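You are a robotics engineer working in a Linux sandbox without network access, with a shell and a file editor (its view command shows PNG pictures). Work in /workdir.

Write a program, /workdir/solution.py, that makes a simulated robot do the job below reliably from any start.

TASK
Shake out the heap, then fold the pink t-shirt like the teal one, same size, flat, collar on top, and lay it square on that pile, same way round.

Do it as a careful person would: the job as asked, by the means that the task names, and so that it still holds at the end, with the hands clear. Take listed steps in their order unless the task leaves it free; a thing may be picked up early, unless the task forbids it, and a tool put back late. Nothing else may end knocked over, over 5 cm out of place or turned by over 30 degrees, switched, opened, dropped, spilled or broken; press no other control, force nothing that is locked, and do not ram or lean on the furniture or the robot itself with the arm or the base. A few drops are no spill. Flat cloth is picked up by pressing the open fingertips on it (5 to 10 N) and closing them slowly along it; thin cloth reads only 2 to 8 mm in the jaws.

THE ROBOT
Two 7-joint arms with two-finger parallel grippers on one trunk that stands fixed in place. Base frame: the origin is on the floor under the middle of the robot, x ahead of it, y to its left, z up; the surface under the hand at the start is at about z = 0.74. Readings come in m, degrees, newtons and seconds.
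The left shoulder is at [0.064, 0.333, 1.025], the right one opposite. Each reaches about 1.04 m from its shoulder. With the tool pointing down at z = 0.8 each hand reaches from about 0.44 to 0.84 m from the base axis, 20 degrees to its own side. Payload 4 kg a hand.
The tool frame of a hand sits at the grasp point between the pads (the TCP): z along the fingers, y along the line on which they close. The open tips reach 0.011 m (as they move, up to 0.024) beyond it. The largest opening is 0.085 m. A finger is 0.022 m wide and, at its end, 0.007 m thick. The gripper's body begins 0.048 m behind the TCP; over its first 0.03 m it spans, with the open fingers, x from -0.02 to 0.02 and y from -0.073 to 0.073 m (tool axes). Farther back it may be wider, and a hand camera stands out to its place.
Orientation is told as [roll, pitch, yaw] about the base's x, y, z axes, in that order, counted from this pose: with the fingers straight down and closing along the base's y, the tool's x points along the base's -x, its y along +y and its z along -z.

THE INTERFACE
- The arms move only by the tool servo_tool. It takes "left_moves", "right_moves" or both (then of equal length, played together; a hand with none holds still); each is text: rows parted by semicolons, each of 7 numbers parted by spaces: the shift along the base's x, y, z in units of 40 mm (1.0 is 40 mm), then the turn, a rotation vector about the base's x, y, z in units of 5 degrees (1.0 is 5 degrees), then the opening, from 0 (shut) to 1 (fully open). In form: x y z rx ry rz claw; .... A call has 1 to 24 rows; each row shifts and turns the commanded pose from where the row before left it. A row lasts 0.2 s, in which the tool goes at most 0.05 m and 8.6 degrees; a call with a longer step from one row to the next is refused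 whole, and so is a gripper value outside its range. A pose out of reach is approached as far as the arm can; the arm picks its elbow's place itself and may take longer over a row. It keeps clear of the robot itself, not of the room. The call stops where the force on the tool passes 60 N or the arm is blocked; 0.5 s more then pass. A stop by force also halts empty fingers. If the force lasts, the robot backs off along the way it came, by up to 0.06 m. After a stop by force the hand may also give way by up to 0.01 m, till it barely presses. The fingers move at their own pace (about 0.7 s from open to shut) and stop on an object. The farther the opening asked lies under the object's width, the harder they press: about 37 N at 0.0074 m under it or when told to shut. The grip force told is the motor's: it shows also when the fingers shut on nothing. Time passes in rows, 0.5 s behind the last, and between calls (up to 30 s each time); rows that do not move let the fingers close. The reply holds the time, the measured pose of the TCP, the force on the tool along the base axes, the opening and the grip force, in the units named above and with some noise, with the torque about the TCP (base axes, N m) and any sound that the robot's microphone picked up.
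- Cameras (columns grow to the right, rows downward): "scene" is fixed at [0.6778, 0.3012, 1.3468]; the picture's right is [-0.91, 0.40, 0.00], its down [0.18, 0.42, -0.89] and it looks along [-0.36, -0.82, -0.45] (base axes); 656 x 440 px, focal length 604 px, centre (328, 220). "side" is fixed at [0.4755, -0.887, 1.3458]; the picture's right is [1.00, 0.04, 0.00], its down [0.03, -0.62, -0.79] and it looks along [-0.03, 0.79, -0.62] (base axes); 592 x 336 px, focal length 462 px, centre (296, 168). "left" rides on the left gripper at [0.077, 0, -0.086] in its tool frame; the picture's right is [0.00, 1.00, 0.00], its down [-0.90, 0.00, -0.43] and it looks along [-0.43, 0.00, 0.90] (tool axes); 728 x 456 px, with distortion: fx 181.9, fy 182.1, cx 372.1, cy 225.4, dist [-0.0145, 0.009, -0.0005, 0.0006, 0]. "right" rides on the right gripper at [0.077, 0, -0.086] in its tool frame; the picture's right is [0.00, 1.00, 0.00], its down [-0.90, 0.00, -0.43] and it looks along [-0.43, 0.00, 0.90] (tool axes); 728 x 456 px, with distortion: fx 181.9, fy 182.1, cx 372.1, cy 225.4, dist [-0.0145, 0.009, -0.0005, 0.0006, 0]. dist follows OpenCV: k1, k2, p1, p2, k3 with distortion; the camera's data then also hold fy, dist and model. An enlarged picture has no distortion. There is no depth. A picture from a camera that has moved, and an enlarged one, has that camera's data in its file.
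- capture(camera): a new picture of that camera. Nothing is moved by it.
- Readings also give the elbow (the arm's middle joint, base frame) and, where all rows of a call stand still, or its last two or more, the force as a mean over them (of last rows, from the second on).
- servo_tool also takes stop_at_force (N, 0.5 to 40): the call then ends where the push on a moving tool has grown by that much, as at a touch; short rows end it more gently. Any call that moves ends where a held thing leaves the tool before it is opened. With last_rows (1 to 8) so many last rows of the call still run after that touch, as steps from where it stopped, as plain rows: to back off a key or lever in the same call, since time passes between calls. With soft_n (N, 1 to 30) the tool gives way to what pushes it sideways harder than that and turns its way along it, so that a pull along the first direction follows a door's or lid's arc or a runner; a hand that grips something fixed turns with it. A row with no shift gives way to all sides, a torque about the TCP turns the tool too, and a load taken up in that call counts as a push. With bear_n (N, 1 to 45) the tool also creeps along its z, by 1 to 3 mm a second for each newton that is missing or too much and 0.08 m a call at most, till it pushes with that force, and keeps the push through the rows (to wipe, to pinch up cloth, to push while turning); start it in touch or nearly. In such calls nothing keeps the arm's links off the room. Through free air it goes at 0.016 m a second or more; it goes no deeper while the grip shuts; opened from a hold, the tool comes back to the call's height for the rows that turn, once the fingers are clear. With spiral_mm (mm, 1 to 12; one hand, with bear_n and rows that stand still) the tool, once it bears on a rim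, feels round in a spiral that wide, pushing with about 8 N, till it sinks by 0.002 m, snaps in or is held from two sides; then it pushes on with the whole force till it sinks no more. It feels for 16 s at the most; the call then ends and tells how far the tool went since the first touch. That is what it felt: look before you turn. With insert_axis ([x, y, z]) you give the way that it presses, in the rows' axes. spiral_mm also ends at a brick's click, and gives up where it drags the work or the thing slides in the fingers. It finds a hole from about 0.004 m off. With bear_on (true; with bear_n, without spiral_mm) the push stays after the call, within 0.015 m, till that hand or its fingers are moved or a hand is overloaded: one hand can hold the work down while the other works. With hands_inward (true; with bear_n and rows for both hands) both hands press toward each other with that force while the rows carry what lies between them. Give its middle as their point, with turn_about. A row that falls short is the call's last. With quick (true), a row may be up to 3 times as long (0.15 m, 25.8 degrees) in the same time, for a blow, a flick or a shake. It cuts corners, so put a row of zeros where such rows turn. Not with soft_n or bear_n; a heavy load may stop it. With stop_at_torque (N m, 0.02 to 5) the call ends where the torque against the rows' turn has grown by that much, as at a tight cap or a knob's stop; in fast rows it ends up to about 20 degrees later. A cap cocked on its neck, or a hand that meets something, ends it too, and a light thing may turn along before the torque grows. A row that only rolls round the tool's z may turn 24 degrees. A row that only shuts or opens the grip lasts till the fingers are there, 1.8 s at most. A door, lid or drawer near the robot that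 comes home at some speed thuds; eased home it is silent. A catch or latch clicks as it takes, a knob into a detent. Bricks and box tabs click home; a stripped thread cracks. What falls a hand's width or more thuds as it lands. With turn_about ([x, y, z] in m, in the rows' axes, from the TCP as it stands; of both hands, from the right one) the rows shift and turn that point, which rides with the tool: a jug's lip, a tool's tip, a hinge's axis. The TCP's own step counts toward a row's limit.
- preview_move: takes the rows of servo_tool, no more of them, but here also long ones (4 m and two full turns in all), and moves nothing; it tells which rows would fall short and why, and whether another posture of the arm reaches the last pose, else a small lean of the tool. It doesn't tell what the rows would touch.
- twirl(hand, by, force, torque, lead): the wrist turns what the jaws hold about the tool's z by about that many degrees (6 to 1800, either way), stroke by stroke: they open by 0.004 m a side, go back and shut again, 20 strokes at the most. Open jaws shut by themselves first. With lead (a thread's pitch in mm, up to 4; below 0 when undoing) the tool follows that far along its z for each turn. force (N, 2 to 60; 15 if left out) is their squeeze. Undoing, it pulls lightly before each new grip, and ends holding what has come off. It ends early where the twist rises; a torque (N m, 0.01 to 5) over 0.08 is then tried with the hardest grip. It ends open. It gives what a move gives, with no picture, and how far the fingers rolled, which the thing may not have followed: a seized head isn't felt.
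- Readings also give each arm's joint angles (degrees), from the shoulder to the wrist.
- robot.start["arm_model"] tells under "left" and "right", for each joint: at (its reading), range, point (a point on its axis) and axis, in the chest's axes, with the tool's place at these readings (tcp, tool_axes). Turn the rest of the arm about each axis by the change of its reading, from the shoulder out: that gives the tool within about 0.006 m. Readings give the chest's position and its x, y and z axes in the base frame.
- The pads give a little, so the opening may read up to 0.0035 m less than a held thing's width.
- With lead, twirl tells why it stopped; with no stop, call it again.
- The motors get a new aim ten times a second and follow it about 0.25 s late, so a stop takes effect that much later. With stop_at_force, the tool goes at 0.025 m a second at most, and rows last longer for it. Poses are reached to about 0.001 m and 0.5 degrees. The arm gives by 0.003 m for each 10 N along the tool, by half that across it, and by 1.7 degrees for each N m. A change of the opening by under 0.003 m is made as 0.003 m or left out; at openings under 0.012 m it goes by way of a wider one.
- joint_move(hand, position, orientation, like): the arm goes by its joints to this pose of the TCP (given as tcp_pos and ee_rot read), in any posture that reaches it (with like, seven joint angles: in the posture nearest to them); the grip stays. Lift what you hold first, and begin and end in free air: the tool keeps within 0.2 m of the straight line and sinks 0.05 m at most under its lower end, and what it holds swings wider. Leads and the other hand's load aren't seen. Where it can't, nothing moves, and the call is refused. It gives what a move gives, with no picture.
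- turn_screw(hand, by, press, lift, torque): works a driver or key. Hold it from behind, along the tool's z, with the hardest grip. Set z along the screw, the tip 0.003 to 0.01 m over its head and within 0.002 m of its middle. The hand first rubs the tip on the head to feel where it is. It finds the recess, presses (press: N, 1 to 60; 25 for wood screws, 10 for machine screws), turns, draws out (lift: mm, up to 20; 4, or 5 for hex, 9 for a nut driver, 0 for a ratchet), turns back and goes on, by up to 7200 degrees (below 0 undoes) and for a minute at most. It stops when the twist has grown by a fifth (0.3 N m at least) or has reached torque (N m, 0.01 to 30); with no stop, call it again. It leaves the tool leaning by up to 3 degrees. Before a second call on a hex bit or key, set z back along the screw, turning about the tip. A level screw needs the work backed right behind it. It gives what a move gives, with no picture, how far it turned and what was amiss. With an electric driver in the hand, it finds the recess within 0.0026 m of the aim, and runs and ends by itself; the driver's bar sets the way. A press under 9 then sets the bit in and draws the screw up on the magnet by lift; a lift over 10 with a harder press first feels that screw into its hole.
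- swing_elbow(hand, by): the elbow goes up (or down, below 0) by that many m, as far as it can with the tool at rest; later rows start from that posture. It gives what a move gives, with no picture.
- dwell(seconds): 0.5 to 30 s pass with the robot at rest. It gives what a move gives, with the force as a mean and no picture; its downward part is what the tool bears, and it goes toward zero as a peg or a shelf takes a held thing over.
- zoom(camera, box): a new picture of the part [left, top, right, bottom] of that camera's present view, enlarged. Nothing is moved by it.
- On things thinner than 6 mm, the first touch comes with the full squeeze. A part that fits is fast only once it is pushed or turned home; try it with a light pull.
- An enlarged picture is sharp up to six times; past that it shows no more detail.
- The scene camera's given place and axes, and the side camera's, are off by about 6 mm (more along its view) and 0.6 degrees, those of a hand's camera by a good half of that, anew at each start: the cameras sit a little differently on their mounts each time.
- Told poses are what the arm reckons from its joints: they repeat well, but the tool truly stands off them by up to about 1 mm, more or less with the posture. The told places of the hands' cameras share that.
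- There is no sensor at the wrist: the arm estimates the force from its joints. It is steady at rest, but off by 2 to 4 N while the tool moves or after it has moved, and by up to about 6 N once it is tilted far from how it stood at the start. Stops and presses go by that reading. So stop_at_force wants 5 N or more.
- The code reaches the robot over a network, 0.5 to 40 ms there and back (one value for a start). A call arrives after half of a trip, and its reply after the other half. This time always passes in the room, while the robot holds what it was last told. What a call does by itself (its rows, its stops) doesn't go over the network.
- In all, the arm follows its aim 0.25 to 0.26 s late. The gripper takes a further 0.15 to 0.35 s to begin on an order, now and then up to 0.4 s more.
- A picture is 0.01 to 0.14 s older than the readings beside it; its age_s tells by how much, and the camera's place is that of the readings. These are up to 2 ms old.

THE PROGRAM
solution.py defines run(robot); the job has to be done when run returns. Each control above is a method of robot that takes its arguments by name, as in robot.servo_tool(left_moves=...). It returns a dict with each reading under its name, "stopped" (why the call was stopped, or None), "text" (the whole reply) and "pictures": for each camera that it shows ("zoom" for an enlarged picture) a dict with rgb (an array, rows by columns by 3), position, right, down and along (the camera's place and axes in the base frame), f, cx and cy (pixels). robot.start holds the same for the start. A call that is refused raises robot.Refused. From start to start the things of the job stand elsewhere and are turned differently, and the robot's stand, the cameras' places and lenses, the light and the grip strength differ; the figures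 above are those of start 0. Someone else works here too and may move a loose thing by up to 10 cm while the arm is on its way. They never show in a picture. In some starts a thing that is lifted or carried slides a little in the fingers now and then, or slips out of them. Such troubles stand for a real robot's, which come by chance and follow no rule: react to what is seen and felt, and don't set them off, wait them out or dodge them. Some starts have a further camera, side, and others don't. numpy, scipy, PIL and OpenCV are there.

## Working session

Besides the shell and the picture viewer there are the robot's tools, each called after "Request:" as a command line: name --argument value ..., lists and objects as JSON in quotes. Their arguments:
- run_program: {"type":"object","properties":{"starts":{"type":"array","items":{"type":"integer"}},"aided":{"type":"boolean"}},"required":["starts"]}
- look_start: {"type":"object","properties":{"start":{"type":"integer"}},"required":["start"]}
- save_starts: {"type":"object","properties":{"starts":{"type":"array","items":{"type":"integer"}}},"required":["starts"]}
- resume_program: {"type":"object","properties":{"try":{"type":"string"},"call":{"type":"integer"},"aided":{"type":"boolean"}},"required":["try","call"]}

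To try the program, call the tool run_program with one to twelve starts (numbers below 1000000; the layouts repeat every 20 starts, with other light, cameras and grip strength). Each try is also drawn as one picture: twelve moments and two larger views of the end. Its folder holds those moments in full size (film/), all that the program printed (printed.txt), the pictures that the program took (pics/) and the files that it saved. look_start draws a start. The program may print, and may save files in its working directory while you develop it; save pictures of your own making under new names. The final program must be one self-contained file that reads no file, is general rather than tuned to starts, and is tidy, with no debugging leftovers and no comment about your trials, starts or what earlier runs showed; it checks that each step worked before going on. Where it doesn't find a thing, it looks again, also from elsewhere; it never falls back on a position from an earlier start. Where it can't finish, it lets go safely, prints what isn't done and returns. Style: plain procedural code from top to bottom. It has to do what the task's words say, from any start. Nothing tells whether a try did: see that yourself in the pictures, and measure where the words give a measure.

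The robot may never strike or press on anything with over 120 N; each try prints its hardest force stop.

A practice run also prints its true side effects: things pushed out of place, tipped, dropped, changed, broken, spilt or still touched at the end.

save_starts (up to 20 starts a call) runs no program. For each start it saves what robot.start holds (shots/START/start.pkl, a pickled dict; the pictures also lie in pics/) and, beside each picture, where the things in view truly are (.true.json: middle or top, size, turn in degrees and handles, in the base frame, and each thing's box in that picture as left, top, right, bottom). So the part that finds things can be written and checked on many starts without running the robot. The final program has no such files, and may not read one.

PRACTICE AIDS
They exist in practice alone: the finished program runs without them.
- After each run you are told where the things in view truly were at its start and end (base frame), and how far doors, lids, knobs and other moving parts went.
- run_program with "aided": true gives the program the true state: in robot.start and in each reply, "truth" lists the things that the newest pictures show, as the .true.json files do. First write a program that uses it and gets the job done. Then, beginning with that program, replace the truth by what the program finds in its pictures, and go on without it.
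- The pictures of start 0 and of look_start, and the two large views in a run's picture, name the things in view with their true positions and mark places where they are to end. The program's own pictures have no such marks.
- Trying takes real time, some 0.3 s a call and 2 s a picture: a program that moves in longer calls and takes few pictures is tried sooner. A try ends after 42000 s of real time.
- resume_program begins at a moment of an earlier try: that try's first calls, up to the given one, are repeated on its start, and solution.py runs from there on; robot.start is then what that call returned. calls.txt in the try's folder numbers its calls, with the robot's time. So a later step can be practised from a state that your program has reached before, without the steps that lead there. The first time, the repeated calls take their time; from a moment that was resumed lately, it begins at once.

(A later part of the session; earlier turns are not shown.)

```bash
cd /workdir; sed -n 420,820p dev/main.py
```

```text
    limit = np.array(whole["rgb"].shape[1::-1])
    cuts = np.linspace(np.maximum(pixels.min(0) - 10, 0), np.minimum(pixels.max(0) + 10, limit), tiles + 1)
    for i, j in np.ndindex(tiles, tiles):
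        box = np.clip([[cuts[i, 0] - 4, cuts[j, 1] - 4], [cuts[i + 1, 0] + 4, cuts[j + 1, 1] + 4]], 0, limit)
        close = picture(hand, box.ravel())
        pixels = project(close, points)
        shown = ((pixels > 2) & (pixels < np.array(close["rgb"].shape[1::-1]) - 3)).all(-1)
        sharp = colours(close, points)[shown]
        view[shown] = sharp * np.median((view[shown] + 1) / (sharp + 1), axis=0)
    now["truth"] = keep_truth  #D
    return view


def outline(mask):
    depth = depth_in(mask)
    return {"mask": mask, "depth": depth, "out": -unit(slope(blur(depth, 3)))}


def rim_of(seen):
    """Points along an outline, and the way outward at each."""
    rims = cv2.findContours(seen["mask"].astype(np.uint8), cv2.RETR_EXTERNAL, cv2.CHAIN_APPROX_NONE)[0]
    columns, rows = max(rims, key=len)[::3, 0].T
    return GRID[rows, columns], seen["out"][rows, columns]


def on_outline(seen, spots, out, slack):
    return np.exp(-(at(seen["depth"], spots) / slack) ** 2) * np.clip((at(seen["out"], spots) / out).real - 0.8, 0, 1) / 0.2


def match(seen, points, out, reach):
    """Lay a stretch of rim on the outline, within reach of where it is.

    Returns the share of it that then lies there, and the shift and turn: place = shift + turn * point.
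    """
    centre, span = points.mean(), np.arange(-4, 5)
    place, turn = centre, 1
    for step in reach / np.array([4, 12, 36]):
        places = (place + step * (span[:, None] + 1j * span)).reshape(-1, 1, 1)
        turns = turn * np.exp(2j * step * span)[:, None]
        shares = on_outline(seen, places + turns * (points - centre), turns * out, max(step, 0.006)).mean(-1)
        i, j = np.unravel_index((shares - 0.3 * abs(places[..., 0] - centre)).argmax(), shares.shape)
        place, turn = places[i, 0, 0], turns[j, 0]
    return shares[i, j], place - turn * centre, turn


def read(view, mask):
    """A shirt's outline, the run of its knitted ribs, and its seams and edges."""
    seen = outline(mask)
    inner = seen["depth"] > 0.005
    light = np.log(view.sum(2) + 10)
    fine = (blur(light, 0.8) - blur(light * inner, 3) / (blur(inner, 3) + 1e-6)) * inner
    across = slope(np.clip(fine, -0.02, 0.02)) ** 2 * inner
    ribs = -blur(across, 6) / (blur(abs(across), 6) + 1e-9)
    rise = slope(blur(light, 0.9))
    bend_x, bend_y = slope(rise.real), slope(rise.imag)
    ridge = bend_x.real - bend_y.imag + 2j * bend_x.imag
    dark = (bend_x.real + bend_y.imag + abs(ridge)) / 2 * (seen["depth"] > 0.006)
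    crossing = np.clip((dark - 0.008) / 0.010, 0, 1) * ((unit(ridge) * unit(blur(ribs, 14)).conj()).real > 0.3)
    lines = []
    for run in np.exp(2j * np.pi * np.arange(12) / 12):
        line = np.maximum(dark > 0.025, crossing) * ((-unit(ridge) / run).real > 0.7)
        lines.append(blur(cv2.dilate(np.clip(2 * blur(line, 1.5), 0, 1), np.ones((7, 7))), 3))
    seen["view"] = view  #D
    return dict(seen, ribs=ribs, dark=dark, ridge=unit(ridge), lines=np.dstack(lines), spots=GRID[::16, ::16][mask[::16, ::16]])


def look_at_shirt(flat=True):
    """The shirt on the table. Of a heap, only what both hands see at the same place counts."""
    to_lookouts()
    follow_pile(0.006)
    view = plan_view("right", now["table"] + 0.005, is_pink, 2 if flat else 1)
    mask = patch(view, is_pink)
    if not flat:
        both = solid(mask & glance("left", now["table"] + 0.005, is_pink))
        mask = both if both.sum() > mask.sum() / 3 else mask
    return read(view, mask)


def rectangle(mask):
    """Middle, direction of the long side, length and width of a patch."""
    spots = GRID[mask]
    corners = cv2.boxPoints(cv2.minAreaRect(np.c_[spots.real, spots.imag].astype(np.float32))) @ [1, 1j]
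    short, long = sorted(np.diff(corners)[:2], key=abs)
    return corners.mean(), unit(long), abs(long), abs(short)


def find_pile():
    """Note the teal shirt's place, size and outline. Its axis points to the collar, the narrow end."""
    view = plan_view("left", now["top"] - 0.016, is_teal, 1)
    seen = outline(patch(view, is_teal))
    middle, axis, length, width = rectangle(seen["mask"])
    along = ((GRID[seen["mask"]] - middle) / axis).real
    axis *= -np.sign(along[abs(along) > length / 2 - 0.02].sum())
    points, out = rim_of(seen)
    now["pile"] = {"middle": middle, "axis": axis, "length": length, "width": width,
                   "rim": (points - middle) / axis, "out": out / axis}
    keep("pile", dict(seen, view=view)); log("  pile", middle, degrees(axis), length, width, truth("teal"))  #D


def follow_pile(least):
    """Note it if the pile is seen to have moved by more than least."""
    pile = now["pile"]
    seen = outline(glance("left", now["top"] - 0.016, is_teal))
    share, shift, turn = match(seen, pile["middle"] + pile["axis"] * pile["rim"], pile["axis"] * pile["out"], 0.12)
    middle = shift + turn * pile["middle"]
    log("  follow pile", share, middle - pile["middle"], degrees(turn), truth("teal").get("centre"), truth("teal").get("yaw"))  #D
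    if share > 0.45 and abs(middle - pile["middle"]) + 0.15 * abs(turn - 1) > least:
        pile.update(middle=middle, axis=turn * pile["axis"])


def free_y(up_to=1.0):
    """The y at which the free table ends beside the pile, for places with x up to that."""
    rim = now["pile"]["middle"] + now["pile"]["axis"] * now["pile"]["rim"]
    return float(np.clip(rim.imag[rim.real < up_to].min(initial=0) - 0.03, -0.34, -0.20))


def hanging_length(hand):
    """How far the shirt hangs down from the right hand, as this hand's camera sees it."""
    camera = picture(hand)
    log("   pic", sorted(os.listdir("pics"))[-1], "hang", {k: v for k, v in truth().items() if k in ("own_corners", "neck", "lies_open")})  #D
    top = here("right")
    side = xyz(1j * unit(complex(*(top - camera["position"])[:2])), 0)
    across, drop = np.meshgrid(np.arange(-0.25, 0.25, 0.004), np.arange(0, top[2] - now["table"], 0.004))
    mask = solid(is_pink(colours(camera, top + across[..., None] * side - drop[..., None] * [0, 0, 1])))
    return drop[mask].max() if mask.sum() > 50 else 0.35


# ---------------------------------------------------------------- telling how the shirt lies

def dots(corners, gap=0.02):
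    """Points along one side of the shirt, and the way outward at each."""
    points, out = [], []
    for a, b in zip(corners, corners[1:]):
        count = max(1, round(abs(b - a) / gap))
        points += list(a + (b - a) * (np.arange(count) + 0.5) / count)
        out += [1j * unit(b - a)] * count
    return np.array(points), np.array(out)


def both_sides(points):
    return np.r_[points, np.conj(points)]


def drawing(half):
    corners = np.r_[half, np.conj(half)[::-1]] + SHEET
    mask = np.zeros((NX, NY), np.uint8)
    cv2.fillPoly(mask, [np.round(np.c_[corners.imag - Y0, corners.real - X0] / RES).astype(np.int32)], 1)
    return depth_in(mask)


WHOLE = drawing(OUTLINE)
LOOSE = drawing([HEM, 0.3 + 0.247j, 0.3 + 0.33j, 0.55 + 0.38j, 0.68 + 0.33j, COLLAR, NAPE])
BODY = GRID[::16, ::16][drawing([HEM, ARMPIT, SHOULDER, NECK, COLLAR, NAPE])[::16, ::16] > 0.005] - SHEET
RIM, RIM_OUT = map(both_sides, dots(OUTLINE))
STITCH = both_sides(dots([0.015 + 0j, 0.015 + 0.24j])[0])


def mirror(spots, crease):
    """Mirror in a crease: a point on it and the way from it to where the cloth lies."""
    return crease[0] - crease[1] ** 2 * np.conj(spots - crease[0])


def beside(spots, crease):
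    return ((spots - crease[0]) / crease[1]).real


def laid(points, directions, origin, axis, crease):
    """Where points of the shirt, and directions at them, lie when it is folded once."""
    spots = origin + axis * points
    over = beside(spots, crease) < 0
    return (np.where(over, mirror(spots, crease), spots),
            np.where(over, -crease[1] ** 2 * np.conj(axis * directions), axis * directions))


def line_at(seen, spots, run):
    return at(seen["lines"], spots, np.round(np.angle(run * run) / (2 * np.pi) * 12).astype(int) % 12)


def likeness(seen, origin, axis, hidden, crease, slack):
    """How well shirts that are folded once, with some cloth hidden in the crease, match the view."""
    origin, axis, hidden = origin[:, None], axis[:, None], hidden[:, None]
    fold = (crease[0] - hidden * crease[1], crease[1])
    spots = laid(BODY, 1, origin, axis, fold)[0]
    spilt = np.clip(-at(seen["depth"], spots) / 0.025 - 0.2, 0, 1) * (beside(spots, crease) > 0)
    ribs, covered = unit(at(seen["ribs"], seen["spots"])), -1
    for spots, run in ((seen["spots"], axis), (mirror(seen["spots"], fold), fold[1] ** 2 * np.conj(axis))):
        points = (spots - origin) / axis + SHEET
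        alike = np.clip((ribs / run ** 2).real - 0.6, 0, 1) / 0.4
        covered = np.maximum(covered, np.where(at(WHOLE, points) > -0.01, alike, np.clip(at(LOOSE, points) / 0.03, -1, 0)))
    spots, out = laid(RIM, RIM_OUT, origin, axis, fold)
    inner = 0.7 * line_at(seen, spots, 1j * out) * (at(seen["depth"], spots) > 0.02)
    rim = np.maximum(on_outline(seen, spots, out, slack), inner) * (beside(spots, crease) > 0.02)
    hem = line_at(seen, *laid(STITCH, 1j, origin, axis, fold))
    return (0.032 ** 2 * (5 * covered.sum(1) - 12 * spilt.sum(1))
            + 0.012 * (rim.sum(1) + hem.sum(1)) - 3 * hidden[:, 0])


def fit_shirt(seen, crease):
    """The best place for a shirt that is folded once, about where the hands laid it down."""
    spots = GRID[seen["mask"]]
    ends = []
    for half in np.array_split(spots[np.argsort((spots / crease[1]).imag)], 2):
        ends.append(half[np.argsort(beside(half, crease))[:len(half) // 25]].mean())
    inward = unit(1j * (ends[0] - ends[1]))
    inward = unit(inward + crease[1]) if (inward / crease[1]).real > 0.97 else crease[1]
    crease = (np.mean(ends) - 0.008 * inward, inward)
    ribs = unit(seen["ribs"][seen["depth"] > 0.015][::20])
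    runs = np.exp(1j * np.radians(np.arange(0, 180, 3)))
    main = runs[((ribs[:, None] / runs ** 2).real > 0.9).sum(0).argmax()]
    shifts = np.arange(-0.27, 0.28, 0.03)
    shifts = (shifts[:, None] + 1j * shifts).ravel()
    moves = np.array(list(np.ndindex(3, 3, 3, 3))) - 1
    best = {"score": -9}
    for run in main * np.exp(1j * np.radians([-7, 0, 7, 173, 180, 187])):
        origins = seen["spots"].mean() + shifts - 0.35 * run
        scores = likeness(seen, origins, np.full(len(shifts), run), np.full(len(shifts), 0.015), crease, 0.025)
        for _ in range(2):
            origin, axis, hidden = origins[scores.argmax()], run, 0.015
            scores[abs(origins - origin) < 0.09] = -9
            for step in (0.016, 0.016, 0.008, 0.008, 0.004, 0.004, 0.002):
                axes = axis * np.exp(3j * step * moves[:, 2])
                tries = (origin + 0.35 * (axis - axes) + step * (moves[:, 0] + 1j * moves[:, 1]),
                         axes, np.clip(hidden + step * moves[:, 3], 0, 0.07))
                score = likeness(seen, *tries, crease, 0.015)
                origin, axis, hidden = (t[score.argmax()] for t in tries)
            if score.max() > best["score"]:
                best = {"score": score.max(), "origin": origin, "axis": axis, "crease": crease,
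                        "fold": (crease[0] - hidden * inward, inward)}
    if beside(best["origin"] + 0.35 * best["axis"], best["fold"]) < 0:
        best["origin"], best["axis"] = mirror(best["origin"], best["fold"]), -inward ** 2 * np.conj(best["axis"])
    return best


def on_table(fit, points, directions=1):
    return laid(points, directions, fit["origin"], fit["axis"], fit["fold"])


def sided(points, side):
    return np.real(points) + 1j * side * np.imag(points)


def top_edge(out):
    """The point of the shoulder line that lies this far out from the middle."""
    return np.interp(out, np.imag([NECK, SHOULDER, SLEEVE]), np.real([NECK, SHOULDER, SLEEVE])) + 1j * out


def just_inside(seen, spot, inset):
    for _ in range(3):
        spot = spot + at(seen["out"], spot) * (at(seen["depth"], spot) - inset)
    return complex(spot)


def free_hold(seen, fit, hand, point, inward):
    """Where a hand pinches this point of the rim, and how doubtful it is that nothing else lies there."""
    spot, run = on_table(fit, point + 0.016 * inward)
    holds_ = just_inside(seen, spot, 0.014) - unit(outward(hand, spot)) * np.arange(0, 0.035, 0.005)
    hold = next((s for s in holds_ if reaches(hand, s) and at(seen["depth"], s) > 0.008), None)
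    if hold is None:
        return spot, 9
    other = (mirror(fit["origin"] + fit["axis"] * point, fit["fold"]) - fit["origin"]) / fit["axis"]
    if abs(other - point) < 0.14:
        return hold, 0.5 + abs(hold - spot) / 0.06
    return hold, (abs(hold - spot) / 0.03 + 4 * (at(WHOLE, other + SHEET) > -0.02) + 0.7 * (at(LOOSE, other + SHEET) > 0)
                  + ((at(seen["ribs"], just_inside(seen, spot, 0.035)) / run ** 2).real < 0.3))


def rim_holds(seen, fit, hand, side, choices):
    """For choices of rim point, way inward and drawback: the doubt, the place and the point that is held."""
    found = []
    for point, inward, drawback in choices:
        point, inward = sided(point, side), sided(inward, side)
        spot, doubt = free_hold(seen, fit, hand, point, inward)
        found.append((doubt + drawback, spot, point + 0.016 * inward))
    return found


def hem_holds(seen, fit, side):
    return rim_holds(seen, fit, "left", side, [(HEM, 1 - 1j, 0), (0.19j, 1, 0.4), (0.14j, 1, 0.8)])


def shoulder_holds(seen, fit, side):
    choices = [(top_edge(out), -1, drawback) for out, drawback in ((0.185, 0), (0.14, 0.3), (0.24, 0.3), (0.30, 0.6))]
    return rim_holds(seen, fit, "right", side, choices + [(SLEEVE, -0.6 - 1.2j, 0.7)])


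def side_holds(seen, fit):
    """The best two places to lift the shirt by one side: the hem in the left hand, the shoulder in the right."""
    best, least = None, 3.4
    for side in (1, -1):
        for hem in hem_holds(seen, fit, side):
            for top in shoulder_holds(seen, fit, side):
                if hem[0] + top[0] < least and (hem[1] - top[1]).imag > 0.22:
                    best, least = (hem[1:], top[1:]), hem[0] + top[0]
    log("  side holds", least, best)  #D
    return best


def open_side(fit):
    return 1 if (1j * fit["axis"] / fit["fold"][1]).real > 0 else -1


def find_collar(seen, origin, axis):
    """The share of the collar's rim that shows near where it is guessed, and the shirt's place as that tells it."""
    points, out = map(both_sides, dots([top_edge(0.125), NECK, COLLAR, 0.66 + 0.04j, NAPE], 0.006))
    share, shift, turn = match(seen, origin + axis * points, axis * out, 0.045)
    return share, shift + turn * origin, turn * axis


def neckline(seen, origin, axis):
    """How plainly the deep seam of a front neckline shows on a shirt that lies so, from 0 to 1."""
    across = np.arange(-0.03, 0.031, 0.004)
    points = NAPE - np.arange(0.046, 0.105, RES)[:, None] + 8 * across ** 2 + 1j * across
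    spots = origin + axis * points
    seam = np.clip(at(seen["dark"], spots) / 0.012, 0, 1) * ((at(seen["ridge"], spots) / axis ** 2).real > 0.3)
    return float(cv2.dilate(seam, np.ones((5, 1))).mean(1).max())


def fold_holds(seen, fit):
    """The ends of the first fold's line, if the shirt lies flat and front up with its collar to the right."""
    side, half = open_side(fit), now["pile"]["width"] / 2
    share, origin, axis = find_collar(seen, fit["origin"], fit["axis"])
    points, out = dots([-0.05j, HEM], 0.01)
    hem = on_outline(seen, *on_table(fit, sided(points, side), sided(out, side)), 0.02).mean()
    front = neckline(seen, origin, axis)
    log("  flat: collar", share, "hem", hem, "front", front, "score", fit["score"])  #D
    if fit["score"] < 1.5 or share < 0.45 or hem < 0.55 or front < 0.55 or fit["axis"].imag > -0.8:
        return None
    pair = []
    for hand, origin, axis, point, inward in (("left", fit["origin"], fit["axis"], 1j * (half + 0.012), 1),
                                              ("right", origin, axis, top_edge(half + 0.006), -1)):
        point = sided(point, side)
        line = origin + axis * (point + inward * np.arange(-0.03, 0.03, 0.001))
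        inside = at(seen["depth"], line) > 0
        spot = line[inside.argmax()] + 0.014 * inward * axis
        if inside[0] or not inside[-6] or not reaches(hand, spot):
            log("  no fold hold", hand, spot, inside[0], inside[-6])  #D
            return None
        pair.append((spot, point + 0.014 * inward))
    return pair


def best_tip(seen, avoid):
    """A corner of the shirt that sticks out, is smooth, and was not held last."""
    spots = rim_of(seen)[0]
    bulk = blur(seen["mask"], 14)
    smooth = abs(blur(seen["ribs"] * seen["mask"], 14)) / (bulk + 1e-6)
    worth = at(0.4 * smooth - 3 * bulk, spots) + 1.5 * abs(spots - seen["spots"].mean())
    for spot, weight in avoid:
        worth -= weight * np.exp(-(abs(spots - spot) / 0.15) ** 2)
    for tip in spots[np.argsort(-worth)]:
        spot, inward = tip_hold(seen["mask"], tip)
        if reaches("right", spot):
            return spot, inward
    raise Trouble("the shirt is out of reach")


def tip_hold(mask, tip):
    spots = GRID[mask]
    inward = unit(spots[abs(spots - tip) < 0.06].mean() - tip)
    return tip + 0.02 * inward, inward


def heading_along(hand, spot, direction):
    """The heading along this direction, or against it, that comes easiest to the hand."""
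    easy = degrees(outward(hand, spot))
    return easy + np.clip((degrees(direction) - easy + 90) % 180 - 90, -55, 55)


# ---------------------------------------------------------------- shaking out

def aloft(hand, spot, height, tilt=None):
    return way(xyz(spot, now["table"] + height), degrees(outward(hand, spot)), tilt, 0)


def hang_up(spot, inward, surface=None):
    """Pinch the shirt there with the right hand, lift it, shake it, and tell how long it hangs."""
    watch = {"left": [way([0.52, -0.04, now["table"] + 0.44], -62, 75)]}
    high, height = 0.54 - 0.52j, 0.86
    if surface is None:
        move(watch, 0.12, tag="watch")
        pinch({"right": (spot, heading_along("right", spot, inward), inward)}, over=0.1)
        move({"right": [aloft("right", (spot + high) / 2, 0.3), aloft("right", high, height, 55)]}, 0.135, tag="hang")
    else:
        move({"left": [way([0.3, 0.5, now["table"] + 0.44])]}, 0.12, tag="aside")
        pinch({"right": (spot, heading_along("right", spot, inward), inward)}, surface=surface, over=0.1)
        move({"right": [aloft("right", spot - 0.05j, 0.3), aloft("right", (spot + high) / 2, 0.55, 40)]}, 0.1, tag="off")
        move({"right": [aloft("right", high, height, 55)]}, 0.135, tag="hang")
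        to_lookout("left")
        move(watch, 0.12, tag="watch")
    swing = 0.06 * unit(outward("right", high))
    move({"right": [aloft("right", high - swing + k * swing, height - 0.04 * abs(k - 1)) for k in (-1, 1, -1, 1, 1)]}, 0.145, tag="shake")
    check_hold(["right"])
    return hanging_length("left")


def lay_bundle(length):
    """Lay the hanging shirt down in a row, and tell where it was held."""
    start = 0.5 + 1j * (free_y() - 0.14)
    end = start - 1j * length
    move({"right": [aloft("right", start, length + 0.01, 30)]}, 0.12, tag="bundle")
    move({"right": [aloft("right", end, 0.06, 10)]}, 0.12, tag="bundle")
```

```bash
cd /workdir; sed -n 820,1216p dev/main.py
```

```text
    move({"right": [aloft("right", end, 0.06, 10)]}, 0.12, tag="bundle")
    let_go({"right": -1j}, 0.9)
    return end


def stretch(span, longest):
    """Part the hands till the cloth between them is just taut."""
    while True:
        along = (here("left") - here("right")) / span
        pull = (np.array(now["right_ft_force"]) - now["left_ft_force"]) @ along / 2
        log("  span", span, "pull", pull)  #D
        if pull > 2.8 or span + 0.01 > longest:
            return span - np.clip((pull - 3) * 0.008, 0, 0.04)
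        more = min(0.03, longest - span)
        move({"right": [way(here("right") - more * along)]}, tag="stretch")
        span += more


def abreast(x, y, span, height, heading, tilt):
    """Waypoints for both hands, the left one at x, y and the right one span to the right of it."""
    return [way([x, y, now["table"] + height], heading, tilt, 0), way([x, y - span, now["table"] + height], heading, tilt / 2, 0)]


def together(*pairs):
    return dict(zip(HANDS, zip(*pairs)))


def spread_by_ends(length):
    """Take the lowest corner with the left hand, stretch the shirt and lay it away from the robot."""
    y = free_y() - 0.02
    foot = 0.46 + 1j * (y - 0.09)
    move({"right": [aloft("right", foot, length, 60), aloft("right", foot + 0.07 - 0.2j, length - 0.22, 30)],
          "left": [way([0.5, -0.03, now["table"] + 0.36], -55, 55), way(xyz(foot - 0.04 + 0.12j, now["table"] + 0.25), -62, 28, 0, 0.8)]}, 0.09, tag="drag")
    mask = glance("left", now["table"] + 0.004, is_pink)
    if not mask.any():
        raise Trouble("the low end is not in view")
    spots = GRID[mask]
    lead = (spots / unit(-0.3 + 1j)).real
    spot, inward = tip_hold(mask, spots[lead > lead.max() - 0.006].mean())
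    log("  tip", spot, inward)  #D
    if abs(spot - foot) > 0.2 or not reaches("left", spot):
        raise Trouble("the low end did not come down on the table")
    pinch({"left": (spot, heading_along("left", spot, inward), inward)}, 0.5, over=0.02)
    span = length - 0.125
    move(together([way([0.42, y, now["table"] + 0.3], -62, 25), way([0.48, y - span + 0.12, now["table"] + 0.56], -50, 30)],
                  abreast(0.36, y, span, 0.6, -68, 55)), 0.11, tag="spread")
    check_hold(HANDS)
    span = stretch(span, min(length + 0.03, 0.8))
    left = min(0.665, farthest_x("left", y, 0.01, REACH) - 0.03) + 1j * y
    rights = left - 1j * span * np.exp(-1j * np.radians(np.arange(40)))
    right = next((spot for spot in rights if reaches("right", spot + 0.025)), rights[-1])
    move(together(abreast(0.25, y, span, 0.52, -72, 50), abreast(0.25, y, span, 0.47, -72, 50),
                  [aloft("left", left, 0.025, 30), aloft("right", right, 0.025, 30)]), 0.08, tag="lay")
    check_hold(HANDS)
    let_go({h: 1 for h in HANDS})
    return left, unit(1j * (left - right))


def lay_by_side(pair, folding):
    """Lift the shirt by two points of one side, swing it out and lay it down, turned over, toward the robot."""
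    (a, point_a), (b, point_b) = pair
    line = unit(b - a)
    headings = [degrees(line) if folding else heading_along(h, spot, line) for h, spot in zip(HANDS, (a, b))]
    a, b = pinch({"left": (a, headings[0], line), "right": (b, headings[1], -line)}, 0.45 if folding else 0.55).values()
    span = abs(b - a) - (0 if folding else 0.025)
    rim = (both_sides([HEM, SHOULDER, COLLAR]) - point_a) / unit(point_b - point_a)
    y = free_y() + max(rim.real.min(), -0.1)
    if folding:
        y = min(y, free_y(0.46) - 0.065)
    move(together([way(xyz(s, now["table"] + 0.12)) for s in (a, a + span * line)], abreast(0.40, y, span, 0.62, -75, 55)), 0.11, tag="lift")
    check_hold(HANDS)
    far = min(0.785 if folding else 0.72, farthest_x("left", y, 0.48, 0.99), farthest_x("right", y - span, 0.48, 0.99))
    if folding:
        x = far - 0.39
        down = [abreast(x + 0.06, y, span, 0.05, -85, 5), abreast(x + 0.03, y, span, 0.026, -85, 5)]
    else:
        span = stretch(span, max(abs(b - a), abs(point_b - point_a)) + 0.02)
        x, down = 0.255, []
    move(together(abreast(0.31, y, span, 0.62, -70, 58)), 0.13, tag="back")
    move(together(abreast(0.55, y, span, 0.56, -60, 60), abreast(far, y, span, 0.48, -55, 60),
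                  abreast(far - 0.15, y, span, 0.30, -65, 35), *down, abreast(x, y, span, 0.02, -85, 5)), 0.13, tag="swing")
    check_hold(HANDS)
    let_go({h: -1 for h in HANDS})
    return x + 1j * y, 1 + 0j


def hold_on_pile():
    """A place near the collar's end where the shirt covers the pile, if it does."""
    to_lookouts()
    follow_pile(0.006)
    inside = np.minimum(depth_in(glance("left", now["top"] + 0.006, is_pink)), on_pile(GRID) - 0.015)
    spots = GRID[inside > 0.022]
    if len(spots):
        local = (spots - now["pile"]["middle"]) / now["pile"]["axis"]
        return spots[(local.real - abs(local.imag)).argmax()]
    return None


def open_further(crease, avoid):
    """One step toward a flat shirt. Returns the new crease and places to avoid, or the holds for the first fold."""
    spot = None if crease else hold_on_pile()
    if spot is not None:
        late(7500)  #D
        length = hang_up(spot, -now["pile"]["axis"], now["top"] + 0.004)
    else:
        now["crease"] = crease  #D
        seen = look_at_shirt(flat=bool(crease))
        fit = fit_shirt(seen, crease) if crease else {"score": 0}
        log("  fit", fit)  #D
        doubt = 9
        if fit["score"] > 0.95:
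            pair = fold_holds(seen, fit)
            if pair:
                keep("fold_side", seen, fit, [p[0] for p in pair])  #D
                return crease, [], pair
            pair = side_holds(seen, fit)
            if pair and now["turns"] < 4:
                keep("side", seen, fit, [p[0] for p in pair]); late(8000)  #D
                now["turns"] += 1
                return lay_by_side(pair, False), [], None
            doubt, spot, _ = min(shoulder_holds(seen, fit, 1) + shoulder_holds(seen, fit, -1), key=lambda hold: hold[0])
            inward = -at(seen["out"], spot)
        if doubt > 2.2:
            spot, inward = best_tip(seen, avoid)
        keep("tip" if doubt > 2.2 else "shoulder", seen, fit if crease else None, [spot]); late(7000)  #D
        length = hang_up(spot, inward)
    now["turns"] = 0
    log("  length", length)  #D
    if length < 0.58:
        return None, [(lay_bundle(length), 2.0)], None
    crease = spread_by_ends(length)
    return crease, [(complex(*here(h)[:2]), 0.5) for h in HANDS], None


def put_down():
    """Lower whatever is held to the table beside the pile, let go, and draw the hands back."""
    full = [h for h in HANDS if now["aim"][h][6] == 0 and holds(h)]
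    spots = {"left": 0.44 + 1j * (free_y() - 0.08), "right": 0.52 + 1j * (free_y() - 0.45)}
    steps = [{h: [way(grip=0.8)]} for h in HANDS if h not in full]
    steps += [{h: [way(here(h) + [0, 0.2 * k, max(now["table"] + 0.3 - here(h)[2], 0)])]}
              for h, k in (("right", -1), ("left", 1)) if h not in full]
    if full:
        steps += [{h: [way(here(h) + [0, 0, 0.1 * (here(h)[2] < now["table"] + 0.25)]), aloft(h, spots[h], 0.3, 30)] for h in full},
                  {h: [aloft(h, spots[h], 0.08, 15)] for h in full},
                  {h: [way(grip=0.9)] for h in full}]
        steps += [{h: [aloft(h, spots[h], 0.3)]} for h in full[::-1]]
    for ways in steps:
        try:
            move(ways, 0.1, tag="put down")
        except Trouble as trouble:
            print("While letting go:", trouble)


# ---------------------------------------------------------------- folding

def near_edge(seen, guess):
    """The straight edge that lies near the guessed crease: its two ends and the way inward from it."""
    spots = (GRID[seen["mask"]] - guess[0]) / guess[1]
    spots = spots[abs(spots.real) < 0.07]
    if len(spots) < 1000 or np.ptp(spots.imag) < 0.2:
        raise Trouble("the folded edge is not where it was laid")
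    low, high = np.percentile(spots.imag, [1, 99])
    columns = np.arange(low + 0.03, high - 0.03, 0.01)
    front = np.array([spots.real[abs(spots.imag - y) < 0.004].min(initial=0.07) for y in columns])
    off = abs(front - np.polyval(np.polyfit(columns, front, 1), columns))
    slant, shift = np.polyfit(columns[off <= np.percentile(off, 70)], front[off <= np.percentile(off, 70)], 1)
    inward = unit(1 - 1j * slant)
    local = (spots - shift) / inward
    strip = local.imag[abs(local.real - INSET) < 0.003]
    return [guess[0] + guess[1] * (shift + inward * 1j * v) for v in (strip.max(), strip.min())], guess[1] * inward


def edge_to_collar(seen, left, right, inward):
    """How far the middle of the collar lies from the first fold; None where that fold is amiss."""
    half, axis = now["pile"]["width"] / 2, unit(right - left)
    share, origin, axis = find_collar(seen, right + half * inward - top_edge(half - INSET).real * axis, axis)
    gap = beside(origin + axis * NAPE, (right, inward))
    log("  first fold: collar", share, gap, degrees(axis / (right - left)), "length", abs(left - right), "true", beside(complex(*truth().get("neck", [0, 0])[:2]), (right, inward)))  #D
    return gap if share > 0.4 and abs(gap - half) < 0.028 and abs(abs(left - right) - top_edge(gap - INSET).real) < 0.04 else None


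def fold_in_half(left, right, inward):
    """Carry the shoulder over to the hem, following the hem as it slides. Returns the hem's corner and the way inward."""
    along = unit(left - right)
    points, out = rim_of(outline(glance("left", now["table"] + 0.005, is_pink)))
    local = (points - left) / inward
    corner = (local.imag > -0.15) & (local.real < 0.03) | (local.imag > -0.04) & (local.real < 0.3)
    start = right + 0.022 * along + INSET * inward
    now["spots"] = [left, right, start]  #D
    start = pinch({"right": (start, degrees(inward) - 10, along)}, 0.45)["right"]
    snap("right", "end held")  #D
    heading = 2 * degrees(inward) - now["aim"]["right"][3]
    end = left + (OVERLAP - 0.013 - beside(start, (right, along))) * along + INSET * inward
    shift, turn = 0.035 * (along - inward), 1
    arc = ((0.05, 0.02, 0.11), (0.25, 0.08, 0.20), (0.5, 0.14, 0.22), (0.7, 0.14, 0.19), (0.86, 0.07, 0.11), (0.94, 0.025, 0.06))
    move({"right": [way(xyz(start + (end + shift - start) * share + aside * inward, now["table"] + height),
                        heading + (1 - share) * (now["aim"]["right"][3] - heading), 0)
                    for share, aside, height in arc]}, 0.07, tag="carry")
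    for short, height in ((0.012 * (inward - along), 0.035), (0, 0.02)):
        seen = outline(glance("left", now["table"] + 0.005, is_pink))
        share, more, twist = match(seen, shift + turn * points[corner], turn * out[corner], 0.05)
        if share > 0.45:
            shift, turn = more + twist * shift, twist * turn
        log("  slid", share, shift + turn * left - left, degrees(turn)); keep("hover", dict(seen, view=now["glance"]), None, list((shift + turn * points[corner])[::4]) + [shift + turn * end])  #D
        move({"right": [way(xyz(shift + turn * (end + short), now["table"] + height), rows=2)]}, tag="hover")
    check_hold(["right"])
    let_go({"right": 0.5 * along}, 0.4)
    return shift + turn * left, turn * inward


def hold_edge(centre, direction, span, height, leans, tilts):
    """Waypoints for both hands on a level edge, the left one ahead in that direction."""
    return [way(xyz(centre + k * span / 2 * direction, height), degrees(direction), tilt, lean)
            for k, tilt, lean in zip((1, -1), tilts, leans)]


def high_pose():
    """Leans and tilts of the hands high over the pile, where the left one must stay under the shelf."""
    return (-45, 20), (np.interp(now["pile"]["middle"].real, [0.46, 0.58], [20, 58]), 16)


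def lift_package(hem, inward):
    """Lift the half-folded shirt by its folded edge. Returns the span, and how far its middle lies behind the hands'."""
    seen = look_at_shirt()
    (left, right), inward = near_edge(seen, (hem, inward))
    along = unit(left - right)
    lower = beside(hem, (right, along))
    length = COLLAR.real - lower - 0.004
    spots = [right + (lower - 0.022) * along + 0.014 * inward, right + 0.022 * along + 0.014 * inward]
    keep("lift", seen, None, [hem, left, right, *spots]); log("  package: lower", lower, "upper", abs(left - right), "length", length, "hem off", beside(hem, (right, inward)))  #D
    if abs(length - now["pile"]["length"] - 0.01) > 0.025:
        raise Trouble("the half fold is in the wrong place")
    heading = degrees(along)
    spots = list(pinch({"left": (spots[0], heading - 12, inward), "right": (spots[1], heading, inward)}, 0.6).values())
    span, centre = abs(spots[0] - spots[1]) + 0.003, np.mean(spots)
    pile, table = now["pile"], now["table"]
    high = table + SLEEVE.imag + pile["width"] / 2 + 0.07
    move(together(hold_edge(centre + 0.05 * inward, along, span, table + 0.15, (0, 0), (-10, 0)),
                  hold_edge(centre + 0.08 * inward, along, span, high, (-30, -30), (-35, 0)),
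                  hold_edge(centre + 0.02 * inward, along, span, high - 0.03, (-30, -30), (-35, 0)),
                  hold_edge(centre + 0.09 * inward, along, span, high, (-30, -30), (-35, 0))), 0.1, tag="lift")
    snaps("lifted")  #D
    move(together(hold_edge((centre + pile["middle"]) / 2 + 0.04, unit(along + pile["axis"]), span, high, (-50, -10), (20, 22))), 0.08, tag="turn")
    check_hold(HANDS)
    follow_pile(0.025)
    return span, 0.031 + span / 2 - length / 2


def lay_on_pile(span, trim):
    """Lay the hanging shirt on the pile in a zigzag: first its loose side, then the front over that."""
    pile, top = now["pile"], now["top"]
    axis, width = pile["axis"], pile["width"]
    across, middle = 1j * axis, pile["middle"] + axis * trim["along"]
    fold, held = trim["loose"] - width / 2, trim["held"] + width / 2
    front = held - fold
    loose = SLEEVE.imag - width / 2
    log("  lay", trim)  #D

    def hold(out, height, leans, tilts):
        return hold_edge(middle + across * out, axis, span, top + height, leans, tilts)

    move(together(hold(fold + loose, front + loose + 0.005, *high_pose()),
                  hold(fold + loose, front + loose, *high_pose())), 0.06, tag="over pile")
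    snaps("over pile")  #D
    move(together(hold(fold, front + 0.005, (-30, 15), (30, 0)), hold(fold, front, (-30, 15), (30, 0))), tag="flap")
    snaps("flap")  #D
    move(together(hold(held - 0.016, 0.028, (-25, -12), (0, -3))), tag="panel")
    check_hold(HANDS)
    grips = [complex(*here(h)[:2]) for h in HANDS]
    let_go({h: across for h in HANDS}, 0.45)
    return grips


def inspect():
    """Judge the shirt on the pile. Returns its faults, and how far its edges lie beyond the pile's."""
    to_lookouts()
    follow_pile(0.01)
    view = plan_view("left", now["top"] + 0.006, is_pink)
    seen = read(view, patch(view, is_pink))
    keep("result", seen); snaps("result")  #D
    return judge(seen)


def extents(spots):
    """At the collar's end, at the other end, at the side that was held and at the loose side."""
    return np.array([spots.real.max(), -spots.real.min(), spots.imag.max(), -spots.imag.min()])


def judge(seen):
    pile = now["pile"]
    middle, axis = pile["middle"], pile["axis"]
    rim = rim_of(seen)[0]
    beyond = extents((rim - middle) / axis) - extents(pile["rim"])
    _, shift, turn = match(seen, middle + axis * pile["rim"], axis * pile["out"], 0.04)
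    middle, axis = shift + turn * middle, turn * axis
    model = np.c_[pile["rim"].real, pile["rim"].imag].astype(np.float32)
    out = np.array([-cv2.pointPolygonTest(model, (p.real, p.imag), True) for p in ((rim - middle) / axis).tolist()])
    share, origin, collar_axis = find_collar(seen, middle + axis * (pile["length"] / 2 - COLLAR.real), axis)
    aside = ((origin + collar_axis * NAPE - middle) / axis).imag
    front = neckline(seen, origin, collar_axis)
    chest = (seen["depth"] > 0.02) & (((GRID - origin) / collar_axis).real < NAPE.real - 0.11)
    creased = (seen["dark"][chest] > 0.025).mean() if chest.any() else 1
    faults = {"it is not square on the pile": abs(beyond).max() > 0.019,
              "it is too wide or narrow": abs(beyond[2:].sum()) > 0.022,
              "it is too long or short": abs(beyond[:2].sum()) > 0.022,
              "a part sticks out or is missing": out.max() > 0.02 or out.min() < -0.035,
              "the collar is not on top in the middle": share < 0.4 or front < 0.5 or abs(aside) > 0.024,
              "it is creased": creased > 0.012}
    log("  result", beyond, "out", out.max(), out.min(), "turn", degrees(turn), "collar", share, aside, front, "creased", creased, [f for f in faults if faults[f]], truth("teal"))  #D
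    return [fault for fault, found in faults.items() if found], beyond


def lift_again(grips):
    """Take the shirt off the pile by the edge that was held last."""
    axis = now["pile"]["axis"]
    inward = -1j * axis
    spots = list(pinch({h: (s + 0.01 * inward, degrees(axis), inward) for h, s in zip(HANDS, grips)}, 0.5, now["top"] + 0.002).values())
    span, centre = abs(spots[0] - spots[1]) + 0.003, np.mean(spots)
    move(together(hold_edge(centre + 0.2 * inward, axis, span, now["top"] + 0.27, (-30, 15), (30, 0)),
                  hold_edge(centre + 0.1 * inward, axis, span, now["top"] + 0.53, *high_pose())), 0.08, tag="lift again")
    check_hold(HANDS)
    return span


def fold_and_lay(left, right, inward, gap):
    """From the first fold on. Returns what is wrong with the result."""
    span, along = lift_package(*fold_in_half(left, right, inward))
    wider = np.clip(gap - now["pile"]["width"] / 2, -0.005, 0.005)
    trim = {"along": along, "held": wider, "loose": -wider}
    grips = lay_on_pile(span, trim)
    faults, beyond = inspect()
    if faults and set(faults) <= {"it is not square on the pile", "it is too wide or narrow"}:
        late(9500)  #D
        trim = {name: trim[name] + np.clip(fix, -0.03, 0.03) * 0.8
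                for name, fix in zip(trim, (beyond[1] / 2 - beyond[0] / 2, -beyond[2], beyond[3]))}
        lay_on_pile(lift_again(grips), trim)
        faults, _ = inspect()
    return faults


# ---------------------------------------------------------------- the job

def prepare():
    """Find the pile, and feel how high its top and the table are."""
    to_lookouts()
    find_pile()
    clear = -depth_in(glance("right", now["table"], is_pink))
    spot = max(0.42 - 1j * np.arange(0.6, 0.95, 0.05), key=lambda s: min(at(clear, s), 0.25))
    now["table"] = feel_height("right", spot, now["table"])
    now["top"] = feel_height("left", now["pile"]["middle"] - 0.05, now["table"] + 0.04)
    to_lookouts()
    find_pile()
    now["ready"] = True


def run(robot):
    began = time.time()
    now.clear()
    now.update(robot.start, robot=robot, table=0.74, top=0.78, ready=False, turns=0)
    now.update(t0=time.time(), last=time.time(), sim=now["time"], kept=0, id=int(os.path.basename(os.getcwd()).split("start")[-1].split("_")[0]))  #D
    chest = np.array(now["chest position"]), np.array(now["chest axes"])
    now["shoulder"] = {h: chest[0] + np.array(now["arm_model"][h]["point"][1]) @ chest[1] for h in HANDS}
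    now["aim"] = {h: np.array([0, 0, 0, 0, 0, 0, 1.0]) for h in HANDS}
    for hand in HANDS:
        resume(hand)
    faults, crease, avoid, lays = ["the shirt is not folded"], None, [], 0
    for _ in range(60):
        try:
            if not now["ready"]:
                prepare()
            crease, avoid, pair = open_further(crease, avoid)
            faults = ["the shirt is not folded"]
            if pair:
                late(8800)  #D
                crease = lay_by_side(pair, True)
                seen = look_at_shirt()
                (left, right), inward = near_edge(seen, crease)
                keep("half", seen, None, [left, right])  #D
                gap = edge_to_collar(seen, left, right, inward)
                if gap is not None:
                    crease, lays = None, lays + 1
                    faults = fold_and_lay(left, right, inward, gap)
                    print("On the pile:", "; ".join(faults) or "folded neatly")
                    if not faults or lays >= 5 or time.time() - began > LAST_START:
                        break
        except Trouble as trouble:
            print("Looking again, because", trouble)
            log("TROUBLE", trouble)  #D
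            crease, avoid = None, []
            if "pile" in now:
                put_down()
        except Exception:  #D
            print(traceback.format_exc()[-400:]); log(traceback.format_exc())  #D
            break  #D
        if time.time() - began > LAST_STEP:
            break
    print("Not done: " + "; ".join(faults) if faults else "Done.")
```

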